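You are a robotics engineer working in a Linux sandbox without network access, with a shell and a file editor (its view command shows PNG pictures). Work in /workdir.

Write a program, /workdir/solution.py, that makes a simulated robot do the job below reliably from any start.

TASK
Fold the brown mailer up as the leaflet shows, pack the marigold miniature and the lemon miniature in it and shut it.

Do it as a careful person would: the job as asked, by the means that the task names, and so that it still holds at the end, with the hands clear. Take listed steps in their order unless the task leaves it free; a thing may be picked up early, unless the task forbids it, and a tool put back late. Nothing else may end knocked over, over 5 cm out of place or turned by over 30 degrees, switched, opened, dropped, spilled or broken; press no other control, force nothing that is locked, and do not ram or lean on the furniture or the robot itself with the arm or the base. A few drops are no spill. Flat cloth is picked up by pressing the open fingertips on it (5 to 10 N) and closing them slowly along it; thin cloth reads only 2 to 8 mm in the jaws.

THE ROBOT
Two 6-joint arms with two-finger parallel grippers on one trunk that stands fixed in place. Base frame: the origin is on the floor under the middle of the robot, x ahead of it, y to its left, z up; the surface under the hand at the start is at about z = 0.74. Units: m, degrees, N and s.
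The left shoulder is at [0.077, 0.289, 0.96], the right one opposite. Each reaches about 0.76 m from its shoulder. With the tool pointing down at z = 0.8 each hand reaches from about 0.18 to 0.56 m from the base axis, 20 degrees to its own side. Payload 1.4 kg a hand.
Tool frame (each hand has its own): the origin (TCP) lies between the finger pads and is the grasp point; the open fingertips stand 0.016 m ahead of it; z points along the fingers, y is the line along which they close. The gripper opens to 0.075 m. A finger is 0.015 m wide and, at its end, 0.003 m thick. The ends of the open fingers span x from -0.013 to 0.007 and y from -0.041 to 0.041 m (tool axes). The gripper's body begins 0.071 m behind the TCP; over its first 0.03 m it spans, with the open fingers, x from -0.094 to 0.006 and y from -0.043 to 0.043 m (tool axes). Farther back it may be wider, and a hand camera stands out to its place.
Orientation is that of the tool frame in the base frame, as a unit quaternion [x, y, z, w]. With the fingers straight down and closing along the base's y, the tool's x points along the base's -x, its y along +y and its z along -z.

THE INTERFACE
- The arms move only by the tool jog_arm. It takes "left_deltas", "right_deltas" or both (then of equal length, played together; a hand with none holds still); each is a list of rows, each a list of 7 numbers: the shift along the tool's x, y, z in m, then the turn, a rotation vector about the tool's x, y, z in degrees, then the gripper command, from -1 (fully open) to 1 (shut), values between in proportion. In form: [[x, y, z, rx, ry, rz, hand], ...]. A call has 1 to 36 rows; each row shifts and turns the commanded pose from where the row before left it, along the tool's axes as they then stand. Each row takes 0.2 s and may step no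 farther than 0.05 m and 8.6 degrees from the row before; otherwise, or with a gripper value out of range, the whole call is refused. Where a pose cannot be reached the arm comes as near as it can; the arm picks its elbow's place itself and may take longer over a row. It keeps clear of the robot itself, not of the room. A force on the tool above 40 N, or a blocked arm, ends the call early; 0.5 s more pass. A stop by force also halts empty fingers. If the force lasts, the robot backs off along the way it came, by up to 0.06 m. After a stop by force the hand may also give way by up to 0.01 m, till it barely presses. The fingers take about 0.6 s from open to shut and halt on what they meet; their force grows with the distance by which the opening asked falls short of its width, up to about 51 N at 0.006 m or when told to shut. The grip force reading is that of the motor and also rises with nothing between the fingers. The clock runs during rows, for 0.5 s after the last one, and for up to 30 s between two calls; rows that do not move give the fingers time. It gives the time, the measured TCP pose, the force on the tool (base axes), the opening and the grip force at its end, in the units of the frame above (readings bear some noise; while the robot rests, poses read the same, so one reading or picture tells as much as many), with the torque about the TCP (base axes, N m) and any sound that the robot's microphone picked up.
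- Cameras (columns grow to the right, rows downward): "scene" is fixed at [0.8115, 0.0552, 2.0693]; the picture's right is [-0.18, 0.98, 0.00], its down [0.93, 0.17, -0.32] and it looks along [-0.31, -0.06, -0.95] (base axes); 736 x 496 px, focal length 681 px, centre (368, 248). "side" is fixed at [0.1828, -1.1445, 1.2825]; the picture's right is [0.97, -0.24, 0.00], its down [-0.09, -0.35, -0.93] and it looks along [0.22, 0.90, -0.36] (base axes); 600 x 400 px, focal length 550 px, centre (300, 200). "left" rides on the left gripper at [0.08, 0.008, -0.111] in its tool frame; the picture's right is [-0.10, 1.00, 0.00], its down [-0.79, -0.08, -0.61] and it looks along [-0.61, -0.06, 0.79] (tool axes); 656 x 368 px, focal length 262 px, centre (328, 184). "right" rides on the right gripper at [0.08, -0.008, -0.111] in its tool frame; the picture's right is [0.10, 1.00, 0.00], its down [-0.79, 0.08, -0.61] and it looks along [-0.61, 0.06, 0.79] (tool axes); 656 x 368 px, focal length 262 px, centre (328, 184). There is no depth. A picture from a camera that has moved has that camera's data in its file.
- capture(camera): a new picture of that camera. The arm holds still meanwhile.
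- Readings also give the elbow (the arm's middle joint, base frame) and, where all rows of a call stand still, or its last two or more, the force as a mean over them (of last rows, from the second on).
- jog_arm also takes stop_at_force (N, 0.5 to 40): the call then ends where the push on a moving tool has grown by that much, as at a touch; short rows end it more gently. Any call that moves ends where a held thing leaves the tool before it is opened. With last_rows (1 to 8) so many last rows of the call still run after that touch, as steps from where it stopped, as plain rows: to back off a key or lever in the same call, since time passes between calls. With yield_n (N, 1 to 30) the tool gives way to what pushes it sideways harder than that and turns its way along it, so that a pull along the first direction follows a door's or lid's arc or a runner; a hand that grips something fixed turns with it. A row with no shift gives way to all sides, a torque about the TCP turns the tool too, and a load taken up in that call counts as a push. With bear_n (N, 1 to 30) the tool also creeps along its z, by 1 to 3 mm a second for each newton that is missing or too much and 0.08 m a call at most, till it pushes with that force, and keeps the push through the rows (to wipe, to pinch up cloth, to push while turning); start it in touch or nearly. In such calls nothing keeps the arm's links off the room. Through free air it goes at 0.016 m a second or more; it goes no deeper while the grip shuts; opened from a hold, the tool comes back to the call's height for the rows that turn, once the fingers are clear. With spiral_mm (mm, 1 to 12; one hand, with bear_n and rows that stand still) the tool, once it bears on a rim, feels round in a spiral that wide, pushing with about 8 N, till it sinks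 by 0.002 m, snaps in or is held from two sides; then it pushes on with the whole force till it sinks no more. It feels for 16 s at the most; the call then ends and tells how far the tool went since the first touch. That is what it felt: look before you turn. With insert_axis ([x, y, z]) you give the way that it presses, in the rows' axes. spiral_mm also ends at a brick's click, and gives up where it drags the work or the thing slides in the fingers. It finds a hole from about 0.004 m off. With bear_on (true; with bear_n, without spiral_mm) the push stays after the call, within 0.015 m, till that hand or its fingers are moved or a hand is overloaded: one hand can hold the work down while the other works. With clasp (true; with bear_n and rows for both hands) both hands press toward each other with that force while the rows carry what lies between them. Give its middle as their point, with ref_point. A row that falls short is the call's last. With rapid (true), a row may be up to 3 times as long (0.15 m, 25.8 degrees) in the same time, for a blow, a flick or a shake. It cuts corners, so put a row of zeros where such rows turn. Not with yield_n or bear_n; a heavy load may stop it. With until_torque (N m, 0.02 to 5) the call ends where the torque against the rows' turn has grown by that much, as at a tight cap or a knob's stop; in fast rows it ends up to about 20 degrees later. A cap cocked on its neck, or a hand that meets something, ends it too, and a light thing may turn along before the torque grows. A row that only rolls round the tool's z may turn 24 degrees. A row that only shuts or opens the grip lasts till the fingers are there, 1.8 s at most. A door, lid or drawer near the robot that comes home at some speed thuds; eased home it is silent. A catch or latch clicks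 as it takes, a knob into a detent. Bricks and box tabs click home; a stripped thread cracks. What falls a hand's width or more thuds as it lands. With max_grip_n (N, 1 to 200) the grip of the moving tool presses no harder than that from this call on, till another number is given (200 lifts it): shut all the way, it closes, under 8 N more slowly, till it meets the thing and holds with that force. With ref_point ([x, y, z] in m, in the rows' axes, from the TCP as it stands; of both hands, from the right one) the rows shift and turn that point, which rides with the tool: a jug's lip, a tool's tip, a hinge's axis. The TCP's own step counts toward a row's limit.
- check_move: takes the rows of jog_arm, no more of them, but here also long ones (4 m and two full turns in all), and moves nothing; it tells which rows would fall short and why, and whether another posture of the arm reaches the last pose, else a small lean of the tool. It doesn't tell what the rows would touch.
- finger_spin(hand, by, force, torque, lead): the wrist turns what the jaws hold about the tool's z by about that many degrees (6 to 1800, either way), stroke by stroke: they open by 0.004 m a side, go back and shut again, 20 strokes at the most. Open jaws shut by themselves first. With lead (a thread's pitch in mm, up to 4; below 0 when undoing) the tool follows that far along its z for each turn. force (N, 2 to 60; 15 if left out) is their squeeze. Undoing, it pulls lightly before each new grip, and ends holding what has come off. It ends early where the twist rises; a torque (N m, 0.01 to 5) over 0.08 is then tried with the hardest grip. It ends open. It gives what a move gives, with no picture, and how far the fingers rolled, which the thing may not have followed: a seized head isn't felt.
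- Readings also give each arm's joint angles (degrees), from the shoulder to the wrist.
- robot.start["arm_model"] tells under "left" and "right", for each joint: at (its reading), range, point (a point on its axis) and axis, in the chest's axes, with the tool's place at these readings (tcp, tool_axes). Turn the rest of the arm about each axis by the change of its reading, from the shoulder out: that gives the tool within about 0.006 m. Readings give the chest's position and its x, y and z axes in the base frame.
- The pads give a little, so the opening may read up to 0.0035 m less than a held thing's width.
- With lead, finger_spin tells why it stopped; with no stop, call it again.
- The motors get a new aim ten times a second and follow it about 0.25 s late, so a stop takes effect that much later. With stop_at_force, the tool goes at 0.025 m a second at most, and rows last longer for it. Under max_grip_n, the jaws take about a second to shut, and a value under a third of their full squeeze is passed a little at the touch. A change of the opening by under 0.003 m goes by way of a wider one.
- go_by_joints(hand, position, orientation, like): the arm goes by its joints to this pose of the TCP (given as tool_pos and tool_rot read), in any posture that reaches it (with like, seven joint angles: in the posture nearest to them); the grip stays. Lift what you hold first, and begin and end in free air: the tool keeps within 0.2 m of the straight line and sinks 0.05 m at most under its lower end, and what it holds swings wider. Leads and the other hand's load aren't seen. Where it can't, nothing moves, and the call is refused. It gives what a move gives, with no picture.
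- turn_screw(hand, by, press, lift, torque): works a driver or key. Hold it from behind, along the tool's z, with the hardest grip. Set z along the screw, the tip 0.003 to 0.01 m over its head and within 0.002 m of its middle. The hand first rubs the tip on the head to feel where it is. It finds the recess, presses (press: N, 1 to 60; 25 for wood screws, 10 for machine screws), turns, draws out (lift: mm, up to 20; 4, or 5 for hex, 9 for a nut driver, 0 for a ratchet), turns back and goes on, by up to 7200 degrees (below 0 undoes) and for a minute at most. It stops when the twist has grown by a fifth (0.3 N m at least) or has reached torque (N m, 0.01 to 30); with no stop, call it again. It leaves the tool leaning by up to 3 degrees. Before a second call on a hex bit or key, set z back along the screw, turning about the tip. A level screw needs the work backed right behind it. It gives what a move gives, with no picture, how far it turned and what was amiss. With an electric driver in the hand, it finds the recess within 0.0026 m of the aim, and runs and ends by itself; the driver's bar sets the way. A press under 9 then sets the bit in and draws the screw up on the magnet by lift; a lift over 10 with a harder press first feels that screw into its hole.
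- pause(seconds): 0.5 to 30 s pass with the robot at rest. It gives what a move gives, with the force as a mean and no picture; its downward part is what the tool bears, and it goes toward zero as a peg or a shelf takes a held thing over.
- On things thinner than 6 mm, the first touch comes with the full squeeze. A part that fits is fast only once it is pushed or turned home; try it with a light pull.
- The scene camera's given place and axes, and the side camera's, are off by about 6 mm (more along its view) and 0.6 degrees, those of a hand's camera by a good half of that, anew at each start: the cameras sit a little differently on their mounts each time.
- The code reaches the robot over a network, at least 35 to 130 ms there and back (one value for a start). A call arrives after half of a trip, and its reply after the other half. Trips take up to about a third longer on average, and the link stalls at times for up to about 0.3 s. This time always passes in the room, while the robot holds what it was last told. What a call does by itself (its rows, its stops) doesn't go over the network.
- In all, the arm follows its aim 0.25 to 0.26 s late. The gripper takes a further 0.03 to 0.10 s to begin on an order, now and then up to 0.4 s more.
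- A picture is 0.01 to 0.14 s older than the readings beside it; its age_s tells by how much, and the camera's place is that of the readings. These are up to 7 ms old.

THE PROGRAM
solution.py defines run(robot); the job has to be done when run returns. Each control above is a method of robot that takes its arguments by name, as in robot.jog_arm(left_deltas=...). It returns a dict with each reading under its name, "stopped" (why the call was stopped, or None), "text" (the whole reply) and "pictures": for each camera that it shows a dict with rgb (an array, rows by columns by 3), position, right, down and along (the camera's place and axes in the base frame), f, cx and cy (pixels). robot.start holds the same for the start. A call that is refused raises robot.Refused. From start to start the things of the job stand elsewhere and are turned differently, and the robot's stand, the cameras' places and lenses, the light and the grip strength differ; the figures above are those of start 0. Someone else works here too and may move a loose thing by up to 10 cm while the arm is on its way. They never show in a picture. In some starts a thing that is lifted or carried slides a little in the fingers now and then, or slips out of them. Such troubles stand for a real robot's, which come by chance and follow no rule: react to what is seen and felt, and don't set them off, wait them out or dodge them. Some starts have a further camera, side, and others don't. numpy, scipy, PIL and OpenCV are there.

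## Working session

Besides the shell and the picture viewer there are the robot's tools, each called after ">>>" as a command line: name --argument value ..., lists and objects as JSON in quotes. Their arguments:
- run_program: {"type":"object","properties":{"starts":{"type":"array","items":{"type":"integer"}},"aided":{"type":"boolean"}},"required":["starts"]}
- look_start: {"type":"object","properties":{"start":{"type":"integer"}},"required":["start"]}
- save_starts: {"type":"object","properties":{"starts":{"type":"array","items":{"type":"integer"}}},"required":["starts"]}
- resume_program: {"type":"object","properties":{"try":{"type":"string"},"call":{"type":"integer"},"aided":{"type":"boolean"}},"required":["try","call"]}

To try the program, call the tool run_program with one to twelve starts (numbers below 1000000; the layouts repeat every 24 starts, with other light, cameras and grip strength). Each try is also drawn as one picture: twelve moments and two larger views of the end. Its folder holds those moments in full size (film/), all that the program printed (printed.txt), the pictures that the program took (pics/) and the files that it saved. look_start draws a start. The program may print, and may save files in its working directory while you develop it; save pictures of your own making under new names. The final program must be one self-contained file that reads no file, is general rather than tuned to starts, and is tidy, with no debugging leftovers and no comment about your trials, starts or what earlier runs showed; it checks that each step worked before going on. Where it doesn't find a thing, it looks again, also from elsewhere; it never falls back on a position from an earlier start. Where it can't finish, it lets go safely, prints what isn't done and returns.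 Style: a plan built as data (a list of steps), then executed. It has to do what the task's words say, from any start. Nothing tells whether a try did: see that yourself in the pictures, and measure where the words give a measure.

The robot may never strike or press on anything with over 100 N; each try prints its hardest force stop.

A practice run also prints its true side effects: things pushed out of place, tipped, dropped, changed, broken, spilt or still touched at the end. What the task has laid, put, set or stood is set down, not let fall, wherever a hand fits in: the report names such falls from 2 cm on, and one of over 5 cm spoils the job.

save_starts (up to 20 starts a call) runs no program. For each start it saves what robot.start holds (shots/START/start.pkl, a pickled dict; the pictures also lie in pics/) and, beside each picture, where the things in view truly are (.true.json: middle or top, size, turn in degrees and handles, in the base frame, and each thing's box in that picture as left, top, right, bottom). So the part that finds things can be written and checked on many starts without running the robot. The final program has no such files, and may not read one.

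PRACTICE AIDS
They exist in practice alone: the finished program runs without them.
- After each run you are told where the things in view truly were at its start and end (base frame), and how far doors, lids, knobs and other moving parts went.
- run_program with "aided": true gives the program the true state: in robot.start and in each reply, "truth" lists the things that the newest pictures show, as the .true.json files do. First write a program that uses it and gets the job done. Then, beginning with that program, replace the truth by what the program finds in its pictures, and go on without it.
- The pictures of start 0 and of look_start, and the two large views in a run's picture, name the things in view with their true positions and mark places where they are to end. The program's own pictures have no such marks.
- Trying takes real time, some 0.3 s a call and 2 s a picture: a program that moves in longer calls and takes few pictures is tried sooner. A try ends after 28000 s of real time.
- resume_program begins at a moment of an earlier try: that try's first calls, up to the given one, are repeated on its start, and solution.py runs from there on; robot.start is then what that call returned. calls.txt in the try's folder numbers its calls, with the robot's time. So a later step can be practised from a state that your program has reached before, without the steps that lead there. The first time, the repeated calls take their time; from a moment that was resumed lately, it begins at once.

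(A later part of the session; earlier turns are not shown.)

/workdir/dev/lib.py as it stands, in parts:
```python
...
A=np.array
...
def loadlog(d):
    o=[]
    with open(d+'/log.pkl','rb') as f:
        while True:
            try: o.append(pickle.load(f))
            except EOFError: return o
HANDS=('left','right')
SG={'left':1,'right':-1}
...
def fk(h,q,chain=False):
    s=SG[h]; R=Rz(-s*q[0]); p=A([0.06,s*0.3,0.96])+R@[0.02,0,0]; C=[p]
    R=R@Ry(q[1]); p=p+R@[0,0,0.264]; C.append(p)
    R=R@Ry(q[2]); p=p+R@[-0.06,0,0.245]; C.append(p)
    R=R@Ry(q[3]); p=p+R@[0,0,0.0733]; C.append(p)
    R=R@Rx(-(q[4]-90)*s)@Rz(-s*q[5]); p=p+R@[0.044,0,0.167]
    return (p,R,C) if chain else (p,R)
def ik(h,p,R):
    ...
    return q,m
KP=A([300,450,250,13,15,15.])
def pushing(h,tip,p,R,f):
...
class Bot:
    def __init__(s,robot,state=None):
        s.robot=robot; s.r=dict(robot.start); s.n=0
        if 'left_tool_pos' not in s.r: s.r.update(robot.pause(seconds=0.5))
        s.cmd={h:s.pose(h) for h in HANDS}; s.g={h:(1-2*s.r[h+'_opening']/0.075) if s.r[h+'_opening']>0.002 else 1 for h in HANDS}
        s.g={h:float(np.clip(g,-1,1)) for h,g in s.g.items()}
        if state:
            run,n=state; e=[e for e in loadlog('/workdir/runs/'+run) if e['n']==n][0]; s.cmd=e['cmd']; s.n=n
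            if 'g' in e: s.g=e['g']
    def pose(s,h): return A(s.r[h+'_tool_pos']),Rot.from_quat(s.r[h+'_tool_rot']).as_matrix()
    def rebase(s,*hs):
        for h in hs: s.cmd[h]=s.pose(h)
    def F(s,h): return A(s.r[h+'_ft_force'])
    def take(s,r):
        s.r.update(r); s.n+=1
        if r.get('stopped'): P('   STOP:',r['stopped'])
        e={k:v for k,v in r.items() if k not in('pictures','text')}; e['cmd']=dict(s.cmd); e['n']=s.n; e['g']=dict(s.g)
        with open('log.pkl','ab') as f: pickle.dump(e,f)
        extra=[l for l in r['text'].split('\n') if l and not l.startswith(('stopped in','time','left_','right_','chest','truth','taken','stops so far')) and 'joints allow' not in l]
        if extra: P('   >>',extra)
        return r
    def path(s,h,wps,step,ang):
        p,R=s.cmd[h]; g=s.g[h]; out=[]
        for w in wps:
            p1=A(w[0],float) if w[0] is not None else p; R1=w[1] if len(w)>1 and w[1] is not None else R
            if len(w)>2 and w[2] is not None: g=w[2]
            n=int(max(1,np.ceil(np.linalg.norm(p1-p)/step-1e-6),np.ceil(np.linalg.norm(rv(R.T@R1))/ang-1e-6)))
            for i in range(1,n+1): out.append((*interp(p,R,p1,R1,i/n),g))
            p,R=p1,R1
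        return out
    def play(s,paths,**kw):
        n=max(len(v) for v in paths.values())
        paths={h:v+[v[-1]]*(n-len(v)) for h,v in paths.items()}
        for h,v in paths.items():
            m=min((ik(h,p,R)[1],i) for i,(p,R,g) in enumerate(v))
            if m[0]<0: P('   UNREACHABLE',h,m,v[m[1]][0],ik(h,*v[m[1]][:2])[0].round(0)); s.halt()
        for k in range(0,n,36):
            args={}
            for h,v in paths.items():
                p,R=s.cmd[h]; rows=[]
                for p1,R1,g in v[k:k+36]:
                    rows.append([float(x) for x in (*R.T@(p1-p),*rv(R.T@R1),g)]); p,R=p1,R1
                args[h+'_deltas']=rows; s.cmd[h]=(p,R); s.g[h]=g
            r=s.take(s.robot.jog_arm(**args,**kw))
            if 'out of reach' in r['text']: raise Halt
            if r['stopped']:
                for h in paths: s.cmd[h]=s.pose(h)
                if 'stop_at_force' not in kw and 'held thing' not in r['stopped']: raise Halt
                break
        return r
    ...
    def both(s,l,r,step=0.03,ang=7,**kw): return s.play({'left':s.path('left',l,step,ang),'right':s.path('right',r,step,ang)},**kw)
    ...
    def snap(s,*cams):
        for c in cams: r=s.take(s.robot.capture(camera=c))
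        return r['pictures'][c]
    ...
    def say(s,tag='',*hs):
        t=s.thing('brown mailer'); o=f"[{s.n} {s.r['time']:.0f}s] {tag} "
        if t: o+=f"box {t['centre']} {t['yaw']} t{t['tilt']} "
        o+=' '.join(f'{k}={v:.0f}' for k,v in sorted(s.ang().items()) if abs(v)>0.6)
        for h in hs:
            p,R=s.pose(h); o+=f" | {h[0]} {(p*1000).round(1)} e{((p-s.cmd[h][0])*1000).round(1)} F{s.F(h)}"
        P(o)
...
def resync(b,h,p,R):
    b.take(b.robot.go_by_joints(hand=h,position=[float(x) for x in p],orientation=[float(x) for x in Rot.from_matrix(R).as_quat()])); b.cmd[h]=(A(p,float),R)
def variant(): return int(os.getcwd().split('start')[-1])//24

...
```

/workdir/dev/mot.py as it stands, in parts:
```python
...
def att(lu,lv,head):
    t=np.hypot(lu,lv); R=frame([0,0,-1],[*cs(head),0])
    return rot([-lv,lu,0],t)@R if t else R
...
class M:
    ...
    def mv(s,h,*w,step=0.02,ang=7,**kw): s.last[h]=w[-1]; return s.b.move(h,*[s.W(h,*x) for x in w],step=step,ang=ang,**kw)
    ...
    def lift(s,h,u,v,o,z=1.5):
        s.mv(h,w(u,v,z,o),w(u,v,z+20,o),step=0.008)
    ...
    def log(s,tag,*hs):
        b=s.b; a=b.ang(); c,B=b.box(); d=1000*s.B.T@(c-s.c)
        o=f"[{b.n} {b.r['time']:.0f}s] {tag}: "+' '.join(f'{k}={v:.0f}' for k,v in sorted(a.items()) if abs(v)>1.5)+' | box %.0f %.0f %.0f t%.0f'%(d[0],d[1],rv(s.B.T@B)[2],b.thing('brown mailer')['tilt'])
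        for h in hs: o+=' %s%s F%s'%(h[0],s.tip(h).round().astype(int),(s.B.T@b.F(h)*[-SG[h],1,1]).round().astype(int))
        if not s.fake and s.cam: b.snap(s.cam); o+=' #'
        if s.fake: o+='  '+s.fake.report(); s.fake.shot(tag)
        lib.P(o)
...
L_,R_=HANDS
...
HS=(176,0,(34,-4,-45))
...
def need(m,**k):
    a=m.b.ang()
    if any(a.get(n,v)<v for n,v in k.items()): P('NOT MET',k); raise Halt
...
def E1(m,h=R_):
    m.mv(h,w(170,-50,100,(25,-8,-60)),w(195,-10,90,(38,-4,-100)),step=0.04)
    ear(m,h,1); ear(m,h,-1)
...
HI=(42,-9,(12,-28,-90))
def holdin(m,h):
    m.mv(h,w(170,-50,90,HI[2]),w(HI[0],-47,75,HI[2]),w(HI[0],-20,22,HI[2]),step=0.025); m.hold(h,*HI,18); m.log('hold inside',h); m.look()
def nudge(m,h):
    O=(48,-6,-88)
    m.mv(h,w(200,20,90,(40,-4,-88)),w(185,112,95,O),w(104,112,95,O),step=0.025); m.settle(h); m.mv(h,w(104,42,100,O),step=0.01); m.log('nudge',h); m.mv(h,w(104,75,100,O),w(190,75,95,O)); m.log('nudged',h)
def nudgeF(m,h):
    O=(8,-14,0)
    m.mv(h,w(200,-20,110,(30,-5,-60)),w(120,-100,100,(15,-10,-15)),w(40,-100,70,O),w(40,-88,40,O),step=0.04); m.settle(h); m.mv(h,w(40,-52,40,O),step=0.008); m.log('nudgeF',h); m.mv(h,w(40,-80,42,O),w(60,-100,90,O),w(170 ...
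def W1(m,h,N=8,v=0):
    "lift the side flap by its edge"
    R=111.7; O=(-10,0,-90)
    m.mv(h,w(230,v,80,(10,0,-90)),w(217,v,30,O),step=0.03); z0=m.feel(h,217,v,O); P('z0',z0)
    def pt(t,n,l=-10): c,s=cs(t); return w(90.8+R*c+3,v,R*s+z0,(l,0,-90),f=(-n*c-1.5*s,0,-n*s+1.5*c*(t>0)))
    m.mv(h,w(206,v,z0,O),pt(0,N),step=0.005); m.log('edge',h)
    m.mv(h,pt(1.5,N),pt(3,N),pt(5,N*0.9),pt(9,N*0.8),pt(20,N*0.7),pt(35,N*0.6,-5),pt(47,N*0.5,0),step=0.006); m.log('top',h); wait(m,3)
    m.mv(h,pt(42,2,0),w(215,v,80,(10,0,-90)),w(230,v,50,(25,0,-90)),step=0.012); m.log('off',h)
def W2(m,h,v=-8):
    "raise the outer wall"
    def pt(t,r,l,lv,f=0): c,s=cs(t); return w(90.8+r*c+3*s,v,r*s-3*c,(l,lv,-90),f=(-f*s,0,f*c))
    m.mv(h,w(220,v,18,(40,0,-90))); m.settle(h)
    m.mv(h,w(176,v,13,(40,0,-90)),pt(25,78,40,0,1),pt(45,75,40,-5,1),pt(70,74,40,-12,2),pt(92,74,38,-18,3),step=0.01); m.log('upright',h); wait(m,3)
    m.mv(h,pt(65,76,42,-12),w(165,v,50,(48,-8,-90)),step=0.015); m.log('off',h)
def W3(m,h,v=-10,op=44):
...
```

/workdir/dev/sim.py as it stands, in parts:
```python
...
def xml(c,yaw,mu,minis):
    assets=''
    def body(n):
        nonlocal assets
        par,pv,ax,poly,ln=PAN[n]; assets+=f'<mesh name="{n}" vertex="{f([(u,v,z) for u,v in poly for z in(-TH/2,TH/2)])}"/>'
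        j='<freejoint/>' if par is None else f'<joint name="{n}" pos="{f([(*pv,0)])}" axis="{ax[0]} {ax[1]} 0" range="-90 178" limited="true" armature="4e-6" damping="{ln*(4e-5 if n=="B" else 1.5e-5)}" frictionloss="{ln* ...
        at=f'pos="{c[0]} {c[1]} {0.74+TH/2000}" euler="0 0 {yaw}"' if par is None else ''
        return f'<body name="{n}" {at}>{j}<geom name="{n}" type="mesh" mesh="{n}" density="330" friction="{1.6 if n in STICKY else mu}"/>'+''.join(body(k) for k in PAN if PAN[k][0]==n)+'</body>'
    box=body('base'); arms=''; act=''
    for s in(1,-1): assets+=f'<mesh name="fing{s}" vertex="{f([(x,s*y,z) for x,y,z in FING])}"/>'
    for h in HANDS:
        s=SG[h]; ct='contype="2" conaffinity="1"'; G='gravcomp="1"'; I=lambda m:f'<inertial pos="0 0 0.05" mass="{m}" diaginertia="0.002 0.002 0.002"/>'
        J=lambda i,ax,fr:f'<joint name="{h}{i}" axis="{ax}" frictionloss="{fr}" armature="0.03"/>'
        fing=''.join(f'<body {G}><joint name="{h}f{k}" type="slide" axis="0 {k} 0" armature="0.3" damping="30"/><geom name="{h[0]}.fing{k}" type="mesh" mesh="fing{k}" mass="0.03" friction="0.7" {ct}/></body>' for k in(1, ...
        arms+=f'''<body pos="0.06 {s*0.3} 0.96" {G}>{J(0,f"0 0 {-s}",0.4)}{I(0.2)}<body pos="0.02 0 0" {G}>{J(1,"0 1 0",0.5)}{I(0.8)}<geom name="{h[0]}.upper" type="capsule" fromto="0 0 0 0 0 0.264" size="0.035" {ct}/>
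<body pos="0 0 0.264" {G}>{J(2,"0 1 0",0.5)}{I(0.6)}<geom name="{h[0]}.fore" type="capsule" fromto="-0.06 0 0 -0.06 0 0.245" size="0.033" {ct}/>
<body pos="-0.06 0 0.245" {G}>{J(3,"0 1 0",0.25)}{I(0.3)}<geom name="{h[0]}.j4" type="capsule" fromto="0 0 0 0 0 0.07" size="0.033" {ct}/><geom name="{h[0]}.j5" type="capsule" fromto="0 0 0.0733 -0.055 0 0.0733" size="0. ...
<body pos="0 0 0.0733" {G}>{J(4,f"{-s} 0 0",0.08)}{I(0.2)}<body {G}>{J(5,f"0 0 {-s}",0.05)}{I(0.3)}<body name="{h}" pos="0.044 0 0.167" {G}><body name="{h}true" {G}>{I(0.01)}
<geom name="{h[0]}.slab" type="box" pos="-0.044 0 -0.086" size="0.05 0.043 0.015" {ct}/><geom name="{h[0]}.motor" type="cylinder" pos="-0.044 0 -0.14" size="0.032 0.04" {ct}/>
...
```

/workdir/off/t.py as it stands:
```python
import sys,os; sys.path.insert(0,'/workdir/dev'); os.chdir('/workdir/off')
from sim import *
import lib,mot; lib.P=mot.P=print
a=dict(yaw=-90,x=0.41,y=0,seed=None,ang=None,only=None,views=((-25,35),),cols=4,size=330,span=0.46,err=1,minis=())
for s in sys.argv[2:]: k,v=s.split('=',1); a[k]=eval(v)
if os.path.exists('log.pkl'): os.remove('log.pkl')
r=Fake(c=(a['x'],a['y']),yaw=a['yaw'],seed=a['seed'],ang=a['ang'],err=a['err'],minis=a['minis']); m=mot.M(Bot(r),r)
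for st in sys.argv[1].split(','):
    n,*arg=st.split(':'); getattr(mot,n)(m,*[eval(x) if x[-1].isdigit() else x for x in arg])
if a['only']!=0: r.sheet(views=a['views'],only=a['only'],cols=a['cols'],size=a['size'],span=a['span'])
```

View /workdir/runs/049_start4/film.png

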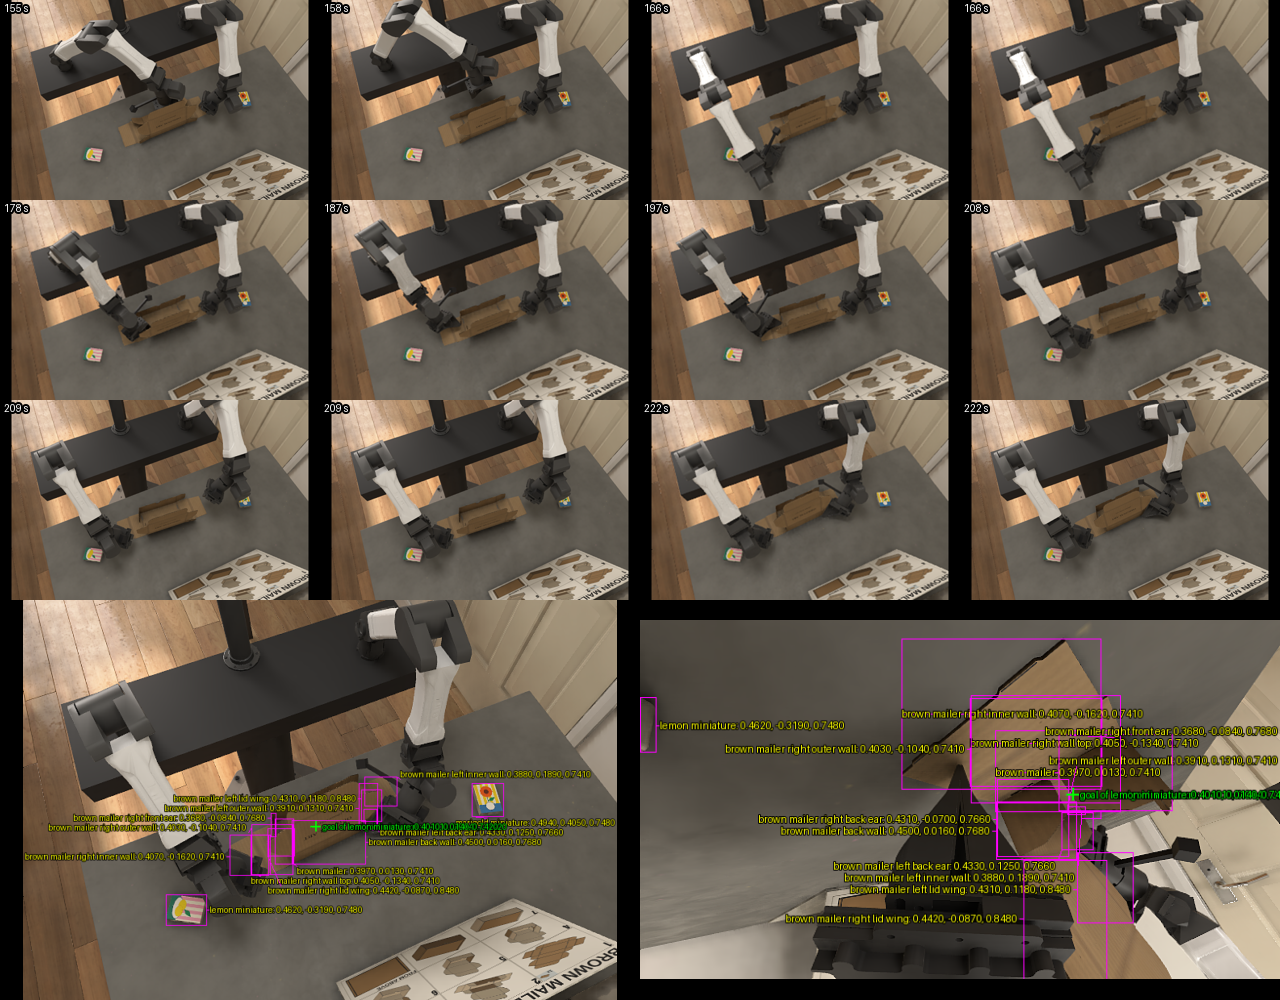

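```bash
cd /workdir; ls runs/049_start4 runs/049_start4/film runs/049_start4/pics; cat runs/049_start4/calls.txt | tail -8; cat z.py
```

```text
runs/049_start4:
calls.txt
film
film.png
log.pkl
out.txt
pics
printed.txt
solution.py

runs/049_start4/film:
00_155s.png
01_158s.png
02_166s.png
03_166s.png
04_178s.png
05_187s.png
06_197s.png
07_208s.png
08_209s.png
09_209s.png
10_222s.png
11_222s.png

runs/049_start4/pics:
091_scene.json
091_scene.png
120_scene.json
120_scene.png
86 208.0 s jog_arm
87 209.4 s jog_arm
88 209.5 s capture
89 211.9 s jog_arm
90 215.1 s jog_arm
91 216.6 s jog_arm
92 219.8 s jog_arm
93 221.6 s jog_arm
"z.py cam x0 y0 x1 y1 scale cols [last n]: crops of the last run's pictures"
import sys,cv2,glob,numpy as np
cam=sys.argv[1]; x0,y0,x1,y1=map(int,sys.argv[2:6]); k=float(sys.argv[6]); cols=int(sys.argv[7]); d=sys.argv[9] if len(sys.argv)>9 else sorted(glob.glob('runs/*'))[-1]
f=sorted(glob.glob(d+f'/pics/*{cam}.png'))[-int(sys.argv[8]):]
T=[]
for x in f:
    i=cv2.resize(cv2.imread(x)[y0:y1,x0:x1],None,fx=k,fy=k,interpolation=cv2.INTER_CUBIC if k>1 else cv2.INTER_AREA); i=(255*(i/255)**0.7).astype('u1'); cv2.putText(i,x.split('/')[-1][:3],(3,12),0,0.45,(0,255,255)); T.append(i)
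T+=[T[0]*0]*(-len(T)%cols); cv2.imwrite('v/a.jpg',np.vstack([np.hstack(T[i:i+cols]) for i in range(0,len(T),cols)]))
```

```bash
cd /workdir; python -c "
import cv2,numpy as np
a=cv2.imread('runs/049_start4/film/11_222s.png'); print(a.shape)
h,w=a.shape[:2]; k=w/736
i=a[int(170*k):int(410*k),int(280*k):int(600*k)]; i=cv2.resize(i,None,fx=3.5/k,fy=3.5/k,interpolation=cv2.INTER_CUBIC); cv2.imwrite('v/a.jpg',(255*(i/255)**0.6).astype('u1'))
"; python - <<'E'
import sys; sys.path.insert(0,'/workdir/dev')
from lib import *
L=loadlog('/workdir/runs/049_start4')
for e in L[-5:]:
    if 'left_tool_pos' in e: print(e['n'],e['left_tool_pos'],e['cmd']['left'][0],e['left_ft_force'],e['left_wrist_torque'],e['left_joint angles'],e['right_tool_pos'],e['right_ft_force'],[(t['centre'],t['yaw'],t['tilt']) for t in e['truth'] if t['name']=='brown mailer'])
E
```

```text
(400, 640, 3)
89 [0.4277, 0.2242, 0.8414] [0.4253 0.2211 0.8426] [-6.9, -1.6, 0.3] [0.09, -0.07, -0.05] [-3.9, 38.9, 0.0, 92.8, 49.1, 52.9, 0.4] [0.4365, -0.1681, 0.7542] [-1.4, -0.3, 18.9] [([0.422, 0.016, 0.741], -94.0, 0)]
90 [0.5208, 0.1803, 0.7705] [0.5197 0.178  0.7674] [-9.9, 2.1, 4.1] [-0.03, -0.03, -0.07] [0.4, 77.7, 0.0, 39.1, 73.8, 58.5, 52.7] [0.4365, -0.168, 0.7542] [-1.0, -0.8, 18.8] [([0.422, 0.016, 0.741], -94.0, 0)]
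91 [0.5121, 0.141, 0.76] [0.5157 0.1379 0.7623] [12.6, 2.1, -2.8] [0.05, 0.02, -0.06] [5.0, 77.1, 0.0, 42.6, 69.8, 58.4, 58.0] [0.4365, -0.168, 0.7542] [-0.3, -1.6, 19.1] [([0.422, 0.016, 0.741], -94.0, 0)]
92 [0.4425, 0.1268, 0.7658] [0.4488 0.1282 0.7591] [-0.3, 7.4, 7.7] [0.19, 0.1, 0.01] [5.1, 45.3, 0.0, 116.5, -8.4, 48.0, 56.3] [0.4351, -0.1677, 0.754] [-2.2, -1.6, 18.2] [([0.398, 0.014, 0.741], -87.0, 0)]
93 [0.4452, 0.1114, 0.772] [0.4405 0.1079 0.7592] [1.0, 0.5, 2.1] [-0.06, -0.08, -0.05] [7.8, 43.8, 0.0, 126.8, -32.6, 51.3, 62.8] [0.4353, -0.1666, 0.7564] [-1.8, -1.9, 5.0] [([0.397, 0.013, 0.741], -87.0, 0)]
```

View /workdir/v/a.jpg

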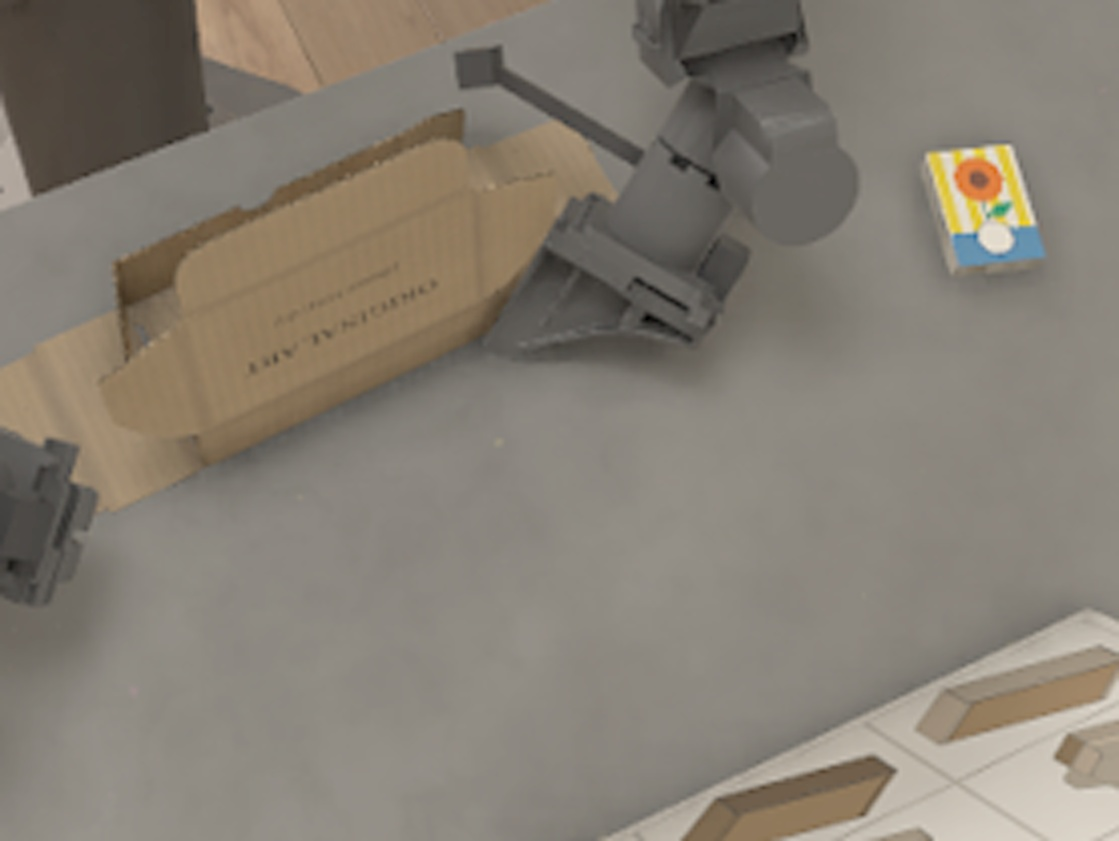

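```bash
cd /workdir
cp solution.py dev/probe_ears.py; cat > solution.py <<'E'
import sys; sys.path.insert(0,'/workdir/dev')
from mot import *
@guard
def run(robot):
    b=Bot(robot); rng=np.random.default_rng(1)
    b.both([([0.33,0.25,0.93],D,1)],[([0.33,-0.25,0.93],D,1)],step=0.04)
    for k in range(6):
        q={}
        for h in HANDS:
            while True:
                R=att(rng.uniform(-40,15) * (1 if h=='left' else -1)*0+rng.uniform(-35,10),SG[h]*rng.uniform(-20,40),rng.uniform(130,230)); p=A([rng.uniform(.33,.5),SG[h]*rng.uniform(.2,.3),rng.uniform(.88,.92)])
                q[h],mg=ik(h,p,R)
                if mg>15: break
        b.both(*[[fk(h,q[h])] for h in HANDS],step=0.03)
        for i in range(9):
            for h in HANDS: q[h]=q[h]+rng.choice([-1,1],6)*rng.uniform(0.3,1,6)*[1.5,1.5,1.5,4,4,4]
            b.both(*[[fk(h,q[h])] for h in HANDS],step=0.008)
E
```

```text
(no output)
```

>>> run_program --starts '[4,5]' --aided true

```text
start 4: the program ran to its end; ended at 82 s after 61 calls; force stops 0; side effects: none; picture: runs/050_start4/film.png
truly, at the start (base frame, m): brown mailer middle [0.454, 0.009, 0.741], turned -48.0 degrees; marigold miniature middle [0.494, 0.405, 0.748], turned 73.0 degrees; brown mailer inside top [0.457, 0.012, 0.742], turned -48.0 degrees; lemon miniature middle [0.462, -0.319, 0.748], turned -31.0 degrees; brown mailer front wall middle [0.394, -0.045, 0.741], turned to 0.0 degrees (shut 90.0, open 0.0); brown mailer left front ear middle [0.32, 0.038, 0.741], turned to -0.0 degrees (shut 90.0, open 0.0); brown mailer right front ear middle [0.47, -0.127, 0.741], turned to -0.0 degrees (shut 90.0, open 0.0); brown mailer left inner wall middle [0.335, 0.139, 0.741], turned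 to 0.0 degrees (shut 90.0, open 0.0); brown mailer left wall top middle [0.354, 0.118, 0.741], turned to 0.0 degrees (shut 90.0, open 0.0); brown mailer left outer wall middle [0.374, 0.096, 0.741], turned to -0.0 degrees (shut 90.0, open 0.0); brown mailer left back ear middle [0.437, 0.145, 0.741], turned to 0.0 degrees (shut 90.0, open 0.0); brown mailer right outer wall middle [0.533, -0.078, 0.741], turned to -0.0 degrees (shut 90.0, open 0.0); brown mailer right wall top middle [0.553, -0.1, 0.741], turned to 0.0 degrees (shut 90.0, open 0.0); brown mailer right inner wall middle [0.572, -0.121, 0.741], turned to 0.0 degrees (shut 90.0, open 0.0); brown mailer back wall middle [0.513, 0.063, 0.741], turned to -0.0 degrees (shut 90.0, open 0.0); brown mailer left lid wing middle [0.504, 0.193, 0.741], turned to 0.0 degrees (shut 90.0, open 0.0)
truly, at the end (base frame, m): brown mailer middle [0.454, 0.009, 0.741], turned -48.0 degrees; marigold miniature middle [0.494, 0.405, 0.748], turned 73.0 degrees; brown mailer inside top [0.457, 0.012, 0.742], turned -48.0 degrees; lemon miniature middle [0.462, -0.319, 0.748], turned -31.0 degrees; brown mailer right front ear middle [0.47, -0.127, 0.741], turned to -0.0 degrees (shut 90.0, open 0.0); brown mailer right inner wall middle [0.572, -0.121, 0.741], turned to 0.0 degrees (shut 90.0, open 0.0); brown mailer right wall top middle [0.553, -0.1, 0.741], turned to 0.0 degrees (shut 90.0, open 0.0); brown mailer right outer wall middle [0.533, -0.078, 0.741], turned to -0.0 degrees (shut 90.0, open 0.0); brown mailer left inner wall middle [0.335, 0.139, 0.741], turned to 0.0 degrees (shut 90.0, open 0.0); brown mailer left back ear middle [0.437, 0.145, 0.741], turned to 0.0 degrees (shut 90.0, open 0.0); brown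 mailer left lid wing middle [0.504, 0.193, 0.741], turned to 0.0 degrees (shut 90.0, open 0.0); brown mailer left wall top middle [0.354, 0.118, 0.741], turned to 0.0 degrees (shut 90.0, open 0.0); brown mailer front wall middle [0.394, -0.045, 0.741], turned to 0.0 degrees (shut 90.0, open 0.0); brown mailer left outer wall middle [0.374, 0.096, 0.741], turned to -0.0 degrees (shut 90.0, open 0.0); brown mailer right back ear middle [0.587, -0.021, 0.741], turned to 0.0 degrees (shut 90.0, open 0.0); brown mailer left front ear middle [0.32, 0.038, 0.741], turned to -0.0 degrees (shut 90.0, open 0.0)
truly, parts that move: brown mailer front wall turns from 90 (shut) to 0 (open) degrees: 0 at the start, 0 to 0 on the way, 0 at the end; brown mailer left front ear turns from 90 (shut) to 0 (open) degrees: -0 at the start, -0 to -0 on the way, -0 at the end; brown mailer right front ear turns from 90 (shut) to 0 (open) degrees: -0 at the start, -0 to -0 on the way, -0 at the end; brown mailer left inner wall turns from 90 (shut) to 0 (open) degrees: 0 at the start, 0 to 0 on the way, 0 at the end; brown mailer left wall top turns from 90 (shut) to 0 (open) degrees: 0 at the start, 0 to 0 on the way, 0 at the end; brown mailer left outer wall turns from 90 (shut) to 0 (open) degrees: -0 at the start, -0 to -0 on the way, -0 at the end; brown mailer left back ear turns from 90 (shut) to 0 (open) degrees: 0 at the start, 0 to 0 on the way, 0 at the end; brown mailer right outer wall turns from 90 (shut) to 0 (open) degrees: -0 at the start, -0 to -0 on the way, -0 at the end

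start 5: the program ran to its end; ended at 84 s after 61 calls; force stops 0; side effects: none; picture: runs/050_start5/film.png
truly, at the start (base frame, m): brown mailer middle [0.448, 0.084, 0.741], turned -106.0 degrees; marigold miniature middle [0.582, 0.341, 0.748], turned -8.0 degrees; brown mailer inside top [0.452, 0.083, 0.742], turned -106.0 degrees; lemon miniature middle [0.504, -0.31, 0.748], turned -82.0 degrees; brown mailer right inner wall middle [0.398, -0.085, 0.741], turned to 0.0 degrees (shut 90.0, open 0.0); brown mailer right wall top middle [0.406, -0.057, 0.741], turned to 0.0 degrees (shut 90.0, open 0.0); brown mailer right front ear middle [0.341, -0.001, 0.741], turned to -0.0 degrees (shut 90.0, open 0.0); brown mailer right outer wall middle [0.414, -0.029, 0.741], turned to -0.0 degrees (shut 90.0, open 0.0); brown mailer right back ear middle [0.492, -0.045, 0.741], turned to 0.0 degrees (shut 90.0, open 0.0); brown mailer front wall middle [0.371, 0.107, 0.741], turned to 0.0 degrees (shut 90.0, open 0.0); brown mailer right lid wing middle [0.574, -0.06, 0.741], turned to 0.0 degrees (shut 90.0, open 0.0); brown mailer back wall middle [0.525, 0.061, 0.741], turned to -0.0 degrees (shut 90.0, open 0.0); brown mailer lid middle [0.601, 0.039, 0.741], turned to -0.0 degrees (shut 90.0, open 0.0); brown mailer left front ear middle [0.404, 0.214, 0.741], turned to -0.0 degrees (shut 90.0, open 0.0); brown mailer left outer wall middle [0.481, 0.197, 0.741], turned to -0.0 degrees (shut 90.0, open 0.0); brown mailer left back ear middle [0.555, 0.169, 0.741], turned to 0.0 degrees (shut 90.0, open 0.0)
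truly, at the end (base frame, m): brown mailer middle [0.448, 0.084, 0.741], turned -106.0 degrees; marigold miniature middle [0.582, 0.341, 0.748], turned -8.0 degrees; brown mailer inside top [0.452, 0.083, 0.742], turned -106.0 degrees; lemon miniature middle [0.504, -0.31, 0.748], turned -82.0 degrees; brown mailer left front ear middle [0.404, 0.214, 0.741], turned to -0.0 degrees (shut 90.0, open 0.0); brown mailer left inner wall middle [0.498, 0.253, 0.741], turned to 0.0 degrees (shut 90.0, open 0.0); brown mailer right inner wall middle [0.398, -0.085, 0.741], turned to 0.0 degrees (shut 90.0, open 0.0); brown mailer left wall top middle [0.49, 0.225, 0.741], turned to 0.0 degrees (shut 90.0, open 0.0); brown mailer left outer wall middle [0.481, 0.197, 0.741], turned to -0.0 degrees (shut 90.0, open 0.0); brown mailer right wall top middle [0.406, -0.057, 0.741], turned to 0.0 degrees (shut 90.0, open 0.0); brown mailer right back ear middle [0.492, -0.045, 0.741], turned to 0.0 degrees (shut 90.0, open 0.0); brown mailer right lid wing middle [0.574, -0.06, 0.741], turned to 0.0 degrees (shut 90.0, open 0.0); brown mailer right outer wall middle [0.414, -0.029, 0.741], turned to -0.0 degrees (shut 90.0, open 0.0); brown mailer front wall middle [0.371, 0.107, 0.741], turned to 0.0 degrees (shut 90.0, open 0.0); brown mailer left back ear middle [0.555, 0.169, 0.741], turned to 0.0 degrees (shut 90.0, open 0.0); brown mailer right front ear middle [0.341, -0.001, 0.741], turned to -0.0 degrees (shut 90.0, open 0.0)
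truly, parts that move: brown mailer right inner wall turns from 90 (shut) to 0 (open) degrees: 0 at the start, 0 to 0 on the way, 0 at the end; brown mailer right wall top turns from 90 (shut) to 0 (open) degrees: 0 at the start, 0 to 0 on the way, 0 at the end; brown mailer right front ear turns from 90 (shut) to 0 (open) degrees: -0 at the start, -0 to -0 on the way, -0 at the end; brown mailer right outer wall turns from 90 (shut) to 0 (open) degrees: -0 at the start, -0 to -0 on the way, -0 at the end; brown mailer right back ear turns from 90 (shut) to 0 (open) degrees: 0 at the start, 0 to 0 on the way, 0 at the end; brown mailer front wall turns from 90 (shut) to 0 (open) degrees: 0 at the start, 0 to 0 on the way, 0 at the end; brown mailer right lid wing turns from 90 (shut) to 0 (open) degrees: 0 at the start, 0 to 0 on the way, 0 at the end; brown mailer back wall turns from 90 (shut) to 0 (open) degrees: -0 at the start, -0 to -0 on the way, -0 at the end
```

```bash
cd /workdir; cat > off/fr.py <<'E'
import sys; sys.path.insert(0,'/workdir/dev')
from lib import *
for run in('050_start4','050_start5'):
  L=loadlog('/workdir/runs/'+run)
  for h in HANDS:
    qc=A([ik(h,*e['cmd'][h])[0] for e in L]); qm=A([ik(h,A(e[h+'_tool_pos']),Rot.from_quat(e[h+'_tool_rot']).as_matrix())[0] for e in L])
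    d=np.diff(qc,axis=0); e=(qc-qm)[1:]; o=''
    for j in range(6):
        X=np.c_[np.sign(d[:,j]),np.ones(len(d))]; c=np.linalg.lstsq(X,e[:,j],rcond=None)[0]; o+=' | %.2f %+.2f s%.2f'%(*c,(e[:,j]-X@c).std())
    print(run,h[0],o)
print(np.c_[d,e][:22].round(2))
E
python off/fr.py
```

```text
050_start4 l  | 0.03 +0.07 s0.11 | 0.17 -0.03 s0.23 | 0.11 -0.09 s0.27 | 0.55 +0.06 s0.43 | 0.71 +0.20 s0.27 | 0.70 +0.17 s0.29
050_start4 r  | 0.08 +0.08 s0.12 | 0.22 -0.16 s0.17 | 0.12 +0.13 s0.19 | 0.63 -0.11 s0.21 | 0.56 +0.13 s0.20 | 0.69 +0.18 s0.23
050_start5 l  | 0.06 +0.10 s0.15 | 0.18 -0.02 s0.17 | 0.15 -0.04 s0.21 | 0.51 +0.02 s0.40 | 0.60 +0.14 s0.34 | 0.55 +0.13 s0.31
050_start5 r  | 0.10 +0.03 s0.11 | 0.18 -0.19 s0.18 | 0.09 +0.09 s0.22 | 0.56 -0.04 s0.25 | 0.64 +0.02 s0.19 | 0.61 +0.08 s0.25
[[  9.45  -1.2    5.58 -14.7   15.88  17.69   0.01   0.11  -0.24  -0.05   0.73   0.43]
 [ -1.27   1.09  -1.41  -1.31  -2.68   2.49  -0.22   0.09  -0.1   -0.38  -0.63   0.4 ]
 [ -1.28  -0.65   1.29   1.74  -1.43   3.59  -0.12  -0.34   0.34   0.25  -0.44   0.62]
 [ -1.46  -0.61   0.96   3.71   2.38   2.85  -0.04  -0.33   0.1    0.58   0.71   0.8 ]
 [  0.62   0.84  -0.78  -3.14   1.7    2.31  -0.03  -0.15   0.14  -0.51   0.68   0.34]
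 [  0.81   1.02  -0.66   3.99  -1.88   1.92   0.2    0.1   -0.04   0.66  -0.5    0.81]
 [ -0.83   0.92  -0.84   1.51   1.77   1.99  -0.11  -0.09   0.13   0.42   0.54   0.86]
 [  0.96   0.67  -0.59   2.62   3.4   -2.03   0.21  -0.13   0.27   0.43   0.76  -0.33]
 [  1.33  -0.86   1.47  -2.95   3.14  -2.66   0.08  -0.54   0.37  -0.44   0.5   -0.54]
 [ -0.97  -1.47   0.75   3.3   -2.44  -1.79  -0.06   0.01  -0.21   0.66  -0.51  -0.33]
 [ -3.14  -3.05   5.55  -9.66 -20.04 -48.22   0.07   0.08  -0.24  -0.19  -0.99  -1.56]
 [ -0.71   0.53  -1.46  -2.71  -3.37   2.68  -0.09   0.15  -0.11  -0.64  -0.73   0.63]
 [  0.59  -0.5    0.63   1.74   2.7   -2.46   0.31  -0.25   0.11   0.57   0.71  -0.29]
 [ -0.73  -0.75   0.55   3.27  -3.02  -2.9   -0.09  -0.31   0.17   0.59  -0.75  -0.33]
 [ -0.47  -1.32   0.51   1.46  -3.9   -3.31  -0.03  -0.41   0.33   0.06  -0.48  -0.36]
 [  0.55  -1.11  -1.1   -1.29   3.46  -3.4    0.14  -0.34   0.08  -0.48   0.69  -0.55]
 [ -0.62  -0.74   1.03   2.76  -2.6   -2.39   0.07  -0.23   0.1    0.44  -0.64  -0.36]
 [  1.06  -0.52   0.5    1.79  -1.59   3.95   0.01  -0.28   0.     0.52  -0.75   0.48]
 [ -1.32   1.23  -0.58  -3.46  -3.53  -1.7   -0.25  -0.12   0.04  -0.56  -0.8   -0.69]
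 [  0.77  -0.63   0.96   2.25  -2.94   2.6    0.01  -0.45   0.39   0.35  -0.74   0.67]
 [-14.04  31.69 -43.12   4.8    9.04  56.36  -0.2    0.21  -0.34   0.99   0.76   1.43]
 [  0.85  -1.49  -0.88  -2.04  -3.48   2.51   0.04  -0.94   0.49  -0.8   -0.61   0.75]]
```

```bash
cd /workdir; python - <<'E'
s=open('dev/lib.py').read()
s=s.replace("""            if 'g' in e: s.g=e['g']
""","""            if 'g' in e: s.g=e['g']
        s.sent=dict(s.cmd); s.side={h:np.zeros(6) for h in HANDS}
        if state and 'sent' in e: s.sent=e['sent']; s.side=e['side']
""")
s=s.replace("""        for h in hs: s.cmd[h]=s.pose(h)
    def F(""","""        for h in hs: s.cmd[h]=s.sent[h]=s.pose(h); s.side[h]=np.zeros(6)
    def lead(s,h,p,R):
        "the command that runs ahead of the wanted pose by what the joints' friction holds back"
        q,mg=ik(h,p,R); s.side[h]=np.clip(s.side[h]+(q-ik(h,*s.cmd[h])[0])/LAG*1.5,-1,1); s.cmd[h]=(p,R)
        return fk(h,q+LAG*s.side[h]) if mg>0 else (p,R)
    def F(""")
s=s.replace("e['g']=dict(s.g)\n","e['g']=dict(s.g); e['sent']=dict(s.sent); e['side']=dict(s.side)\n")
s=s.replace("""                p,R=s.cmd[h]; rows=[]
                for p1,R1,g in v[k:k+36]:
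                    rows""","""                p,R=s.sent[h]; rows=[]
                for p1,R1,g in v[k:k+36]:
                    p1,R1=s.lead(h,p1,R1); rows""")
s=s.replace("args[h+'_deltas']=rows; s.cmd[h]=(p,R); s.g[h]=g","args[h+'_deltas']=rows; s.sent[h]=(p,R); s.g[h]=g")
s=s.replace("                for h in paths: s.cmd[h]=s.pose(h)\n","                s.rebase(*paths)\n")
s=s.replace("b.cmd[h]=(A(p,float),R)\n","b.cmd[h]=b.sent[h]=(A(p,float),R)\n")
s=s.replace("KP=A([300","LAG=A([0.08,0.2,0.12,0.58,0.62,0.65])\nKP=A([300")
s=s.replace("    def path(s,h,wps,step,ang):\n","    def path(s,h,wps,step,ang):\n        step=min(step,0.04); ang=min(ang,6)\n")
open('dev/lib.py','w').write(s)
s=open('dev/sim.py').read()
s=s.replace('f"0 0 {-s}",0.4)','f"0 0 {-s}",0.35)').replace('J(1,"0 1 0",0.5)','J(1,"0 1 0",1.2)').replace('J(3,"0 1 0",0.25)','J(3,"0 1 0",0.14)').replace('f"{-s} 0 0",0.08)','f"{-s} 0 0",0.16)').replace('f"0 0 {-s}",0.05)','f"0 0 {-s}",0.17)')
open('dev/sim.py','w').write(s)
E
python off/mc.py holdin:left,E1:right 10 "" "ang={'F':(76,90),'B':(70,90),'L':(3,12),'rfe':-8,'rbe':-8}" "keys=('B','F','rbe','rfe')"; python off/t.py holdin:left,E1:right "ang={'F':85,'B':85,'L':10,'rfe':-8,'rbe':-8}" only=0 | cut -c1-220
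```

```text
top 74 81 148 -8 | off 76 80 83 -8 | top 75 72 83 146 | off 76 68 83 84  
top 74 86 154 -8 | off 76 85 96 -8 | top 75 80 96 153 | off 76 78 96 96  
top 70 87 152 -8 | off 71 87 86 -8 | top 70 82 86 155 | off 72 80 86 88  
top 64 76 161 -8 | off 73 75 90 -8 | top 77 71 90 140 | off 78 67 90 78  
top 64 78 150 -8 | off 68 78 87 -8 | top 67 67 87 142 | off 68 59 87 83  
top 75 86 159 -8 | off 79 85 97 -8 | top 79 80 97 150 | off 80 77 97 92  
top 82 83 158 -8 | off 85 83 90 -8 | top 87 77 90 150 | off 87 75 90 86  l.slab:lw=1@60
top 35 88 103 -8 | off 58 87 59 -8 | top 62 82 59 150 | off 64 80 59 95  
top 70 83 157 -8 | off 74 82 98 -8 | top 74 77 98 152 | off 75 74 98 96  
top 74 86 145 -8 | off 79 86 81 -8 | top 78 77 81 145 | off 79 74 81 84  
[4 8s] hold inside: B=81 F=84 L=10 rbe=-8 rfe=-8 | box 0 0 0 t0 l[42 -9  5] F[-1  0 19]  l.f:base=21 | gap120 lim(15, 'l', -9, 3, 103, 73, 90, -9)
[8 20s] 60: B=90 F=83 L=9 rbe=66 rfe=-8 | box 0 1 0 t0 r[108  27  10] F[ 3  5 -4]  l.f:base=22 r.f:rbe=2 | gap120 lim(18, 'r')
[9 21s] 100: B=89 F=83 L=9 rbe=101 rfe=-8 | box 0 0 -0 t0 r[88 24 12] F[4 2 5]  l.f:base=21 r.f:rbe=2 | gap120 lim(41, 'r')
[10 23s] top: B=79 F=83 L=10 rbe=155 rfe=-8 | box 0 1 -0 t0 r[59 40 14] F[ 3 -1 -4]  l.f:base=21 r.f:rbe=2 | gap48 lim(21, 'r')
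[13 31s] off: B=81 F=82 L=9 rbe=90 rfe=-8 | box 0 1 -0 t0 r[149  11  36] F[-2  4 -6]  l.f:base=21 r.f:rbe=2 | gap46 lim(23, 'r')
[15 36s] 60: B=81 F=82 L=9 rbe=90 rfe=58 | box 0 1 -0 t0 r[108 -32   8] F[ 0 -5  4]  l.f:base=21 r.f:rfe=2 | gap93 lim(14, 'r', 28, 3, 160, -21, 108, 83)
[16 38s] 100: B=81 F=80 L=9 rbe=90 rfe=100 | box 0 1 -0 t0 r[ 89 -23   9] F[ 3 -5  4]  l.f:base=20 r.f:rfe=2 | gap112 lim(28, 'r')
[17 39s] top: B=80 F=77 L=9 rbe=90 rfe=151 | box 0 1 -0 t0 r[ 63 -33  10] F[ 3 -4  3]  l.f:base=20 r.f:rfe=2 | gap92 lim(38, 'r')
[20 46s] off: B=81 F=75 L=9 rbe=90 rfe=89 | box 1 1 -0 t0 r[149 -24  35] F[-2  4 -6]  l.f:base=21 r.f:rfe=2 | gap94 lim(33, 'r')
```

```bash
cd /workdir; cat >> dev/mot.py <<'E'
def unholdin(m,h):
    m.mv(h,w(HI[0],HI[1],3,HI[2]),w(HI[0],-20,22,HI[2]),w(HI[0],-47,80,HI[2]),w(170,-50,100,HI[2]),step=0.02)
E
cat > solution.py <<'E'
import sys; sys.path.insert(0,'/workdir/dev')
from mot import *
@guard
def run(robot):
    b=Bot(robot,('038_start4',63)); b.snap('scene'); m=M(b); b.say('start')
    m.lift(L_,*HS); m.mv(L_,w(190,-10,90,HS[2])); m.mv(R_,w(170,-50,100,(25,-8,-60))); holdin(m,L_)
    E1(m,R_); m.mv(R_,w(190,-10,90,(30,-10,-100))); unholdin(m,L_); holdin(m,R_); b.snap('scene'); E1(m,L_); b.snap('scene'); nudge(m,L_); nudgeF(m,L_); b.snap('scene'); b.say('ears')
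    W1(m,L_); need(m,lo=3); W2(m,L_); b.snap('scene'); W3(m,L_); b.snap('scene'); b.say('end')
E
python off/t.py holdin:right,E1:left,nudge:left,nudgeF:left "ang={'F':85,'B':85,'L':10,'rfe':88,'rbe':88,'lfe':-8,'lbe':-8}" only=0 | cut -c1-220
```

```text
[4 8s] hold inside: B=81 F=84 L=10 lbe=-8 lfe=-8 rbe=88 rfe=88 | box -0 -0 0 t0 r[42 -9  5] F[-2  0 19]  r.f:base=19 | gap120 lim(15, 'l', -9, 3, 103, 73, 90, -9)
[8 20s] 60: B=83 F=84 L=10 lbe=67 lfe=-8 rbe=88 rfe=88 | box -0 -0 -0 t0 l[108  27  10] F[ 3  5 -4]  r.f:base=20 l.f:lbe=2 | gap120 lim(18, 'l')
[9 21s] 100: B=83 F=84 L=10 lbe=100 lfe=-8 rbe=88 rfe=88 | box -0 -0 -0 t0 l[88 24 11] F[4 2 5]  r.f:base=20 l.f:lbe=2 | gap120 lim(41, 'l')
[10 23s] top: B=80 F=83 L=10 lbe=153 lfe=-8 rbe=88 rfe=88 | box -0 -0 -0 t0 l[60 38 12] F[ 3 -1 -5]  r.f:base=20 l.f:lbe=2 | gap48 lim(21, 'l')
[13 31s] off: B=77 F=83 L=10 lbe=89 lfe=-8 rbe=88 rfe=88 | box -0 -0 -0 t0 l[149  11  36] F[-3  4 -6]  r.f:base=20 l.f:lbe=2 | gap46 lim(23, 'l')
[15 36s] 60: B=76 F=83 L=10 lbe=89 lfe=62 rbe=88 rfe=88 | box -0 -0 -0 t0 l[107 -31   9] F[ 1 -6  6]  r.f:base=20 l.f:lfe=2 | gap93 lim(14, 'l', 28, 3, 160, -21, 108, 83)
[16 38s] 100: B=75 F=83 L=10 lbe=89 lfe=101 rbe=88 rfe=88 | box -0 0 -0 t0 l[ 89 -24  10] F[ 3 -5  4]  r.f:base=20 l.f:lfe=2 | gap112 lim(28, 'l')
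[17 39s] top: B=75 F=80 L=10 lbe=89 lfe=151 rbe=88 rfe=88 | box -0 0 -0 t0 l[ 64 -33   9] F[ 3 -4  3]  r.f:base=20 l.f:lfe=2 | gap91 lim(38, 'l')
[20 46s] off: B=75 F=77 L=9 lbe=89 lfe=88 rbe=88 rfe=88 | box -0 -0 -0 t0 l[149 -24  35] F[-3  4 -6]  r.f:base=20 l.f:lfe=2 | gap92 lim(33, 'l')
[22 53s] nudge: B=92 F=76 L=12 lbe=89 lfe=88 lw=2 rbe=88 rfe=88 | box -0 -0 -0 t0 l[104  47 100] F[ 2  9 -2]  r.f:base=20 l.f:lw=1 r.slab:rw=0 | gap120 lim(33, 'l')
[23 55s] nudged: B=90 F=76 L=12 lbe=89 lfe=88 lw=2 rbe=88 rfe=88 | box -1 -0 -0 t0 l[189  75  95] F[-4 -8  1]  r.f:base=20 r.slab:rw=0 l.f:lw=1 | gap120 lim(39, 'l')
[25 60s] nudgeF: B=85 F=92 L=12 lbe=89 lfe=88 lw=2 rbe=88 rfe=88 | box -1 -0 -0 t0 l[ 39 -56  41] F[ 3 -8  6]  r.f:base=20 l.f:F=3 | gap-1 l.slab/r.motor lim(40, 'l')
[26 64s] nudged: B=83 F=90 L=12 lbe=89 lfe=88 lw=2 rbe=88 rfe=88 | box -1 -0 -0 t0 l[169 -67 101] F[-3  6 -2]  r.f:base=20 l.f:F=3 | gap-1 l.slab/r.motor lim(50, 'l')
```

```bash
cd /workdir; python - <<'E'
s=open('dev/mot.py').read()
i=s.index("def nudgeF("); j=s.index("def W1(")
s=s[:i]+'''def nudgeF(m,h):
    O=(32,-18,205)
    m.mv(h,w(170,-50,70,O),w(125,-90,50,O),w(72,-88,38,O),step=0.025); m.mv(h,w(72,-52,38,O),step=0.008); m.log('nudgeF',h); m.mv(h,w(72,-80,40,O),w(130,-85,60,O),w(190,-30,90,(30,-10,-100))); m.log('nudged',h)
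'''+s[j:]
s=s.replace("    m.mv(h,w(200,20,90,(40,-4,-88)),w(185,112,95,O)","    m.mv(h,w(200,20,90,(40,-4,-100)),w(185,112,95,O)")
open('dev/mot.py','w').write(s)
E
sed -i 's/nudge(m,L_); nudgeF(m,L_)/nudgeF(m,L_); nudge(m,L_)/' solution.py
python off/t.py holdin:right,E1:left,nudgeF:left,nudge:left "ang={'F':85,'B':85,'L':10,'rfe':88,'rbe':88,'lfe':-8,'lbe':-8}" only=0 | cut -c1-220 | tail -4
```

```text
[22 50s] nudgeF: B=74 F=92 L=9 lbe=89 lfe=88 rbe=88 rfe=88 | box -0 -0 -0 t0 l[ 72 -62  38] F[  8 -10  13]  r.f:base=20 l.f:F=8 | gap95 lim(22, 'l')
[23 54s] nudged: B=74 F=90 L=9 lbe=89 lfe=88 rbe=88 rfe=88 | box -0 -0 -0 t0 l[189 -30  90] F[-2 -6  1]  r.f:base=22 l.f:F=7 | gap94 lim(24, 'l')
[25 58s] nudge: B=92 F=90 L=12 lbe=89 lfe=88 lw=2 rbe=88 rfe=88 | box -0 -0 -0 t0 l[104  47 100] F[ 2  9 -2]  r.f:base=20 l.f:lw=1 r.slab:rw=0 | gap120 lim(33, 'l')
[26 60s] nudged: B=90 F=90 L=12 lbe=89 lfe=88 lw=2 rbe=88 rfe=88 | box -0 -0 -0 t0 l[189  75  95] F[-4 -8  1]  r.f:base=20 r.slab:rw=0 l.f:lw=1 | gap120 lim(39, 'l')
```

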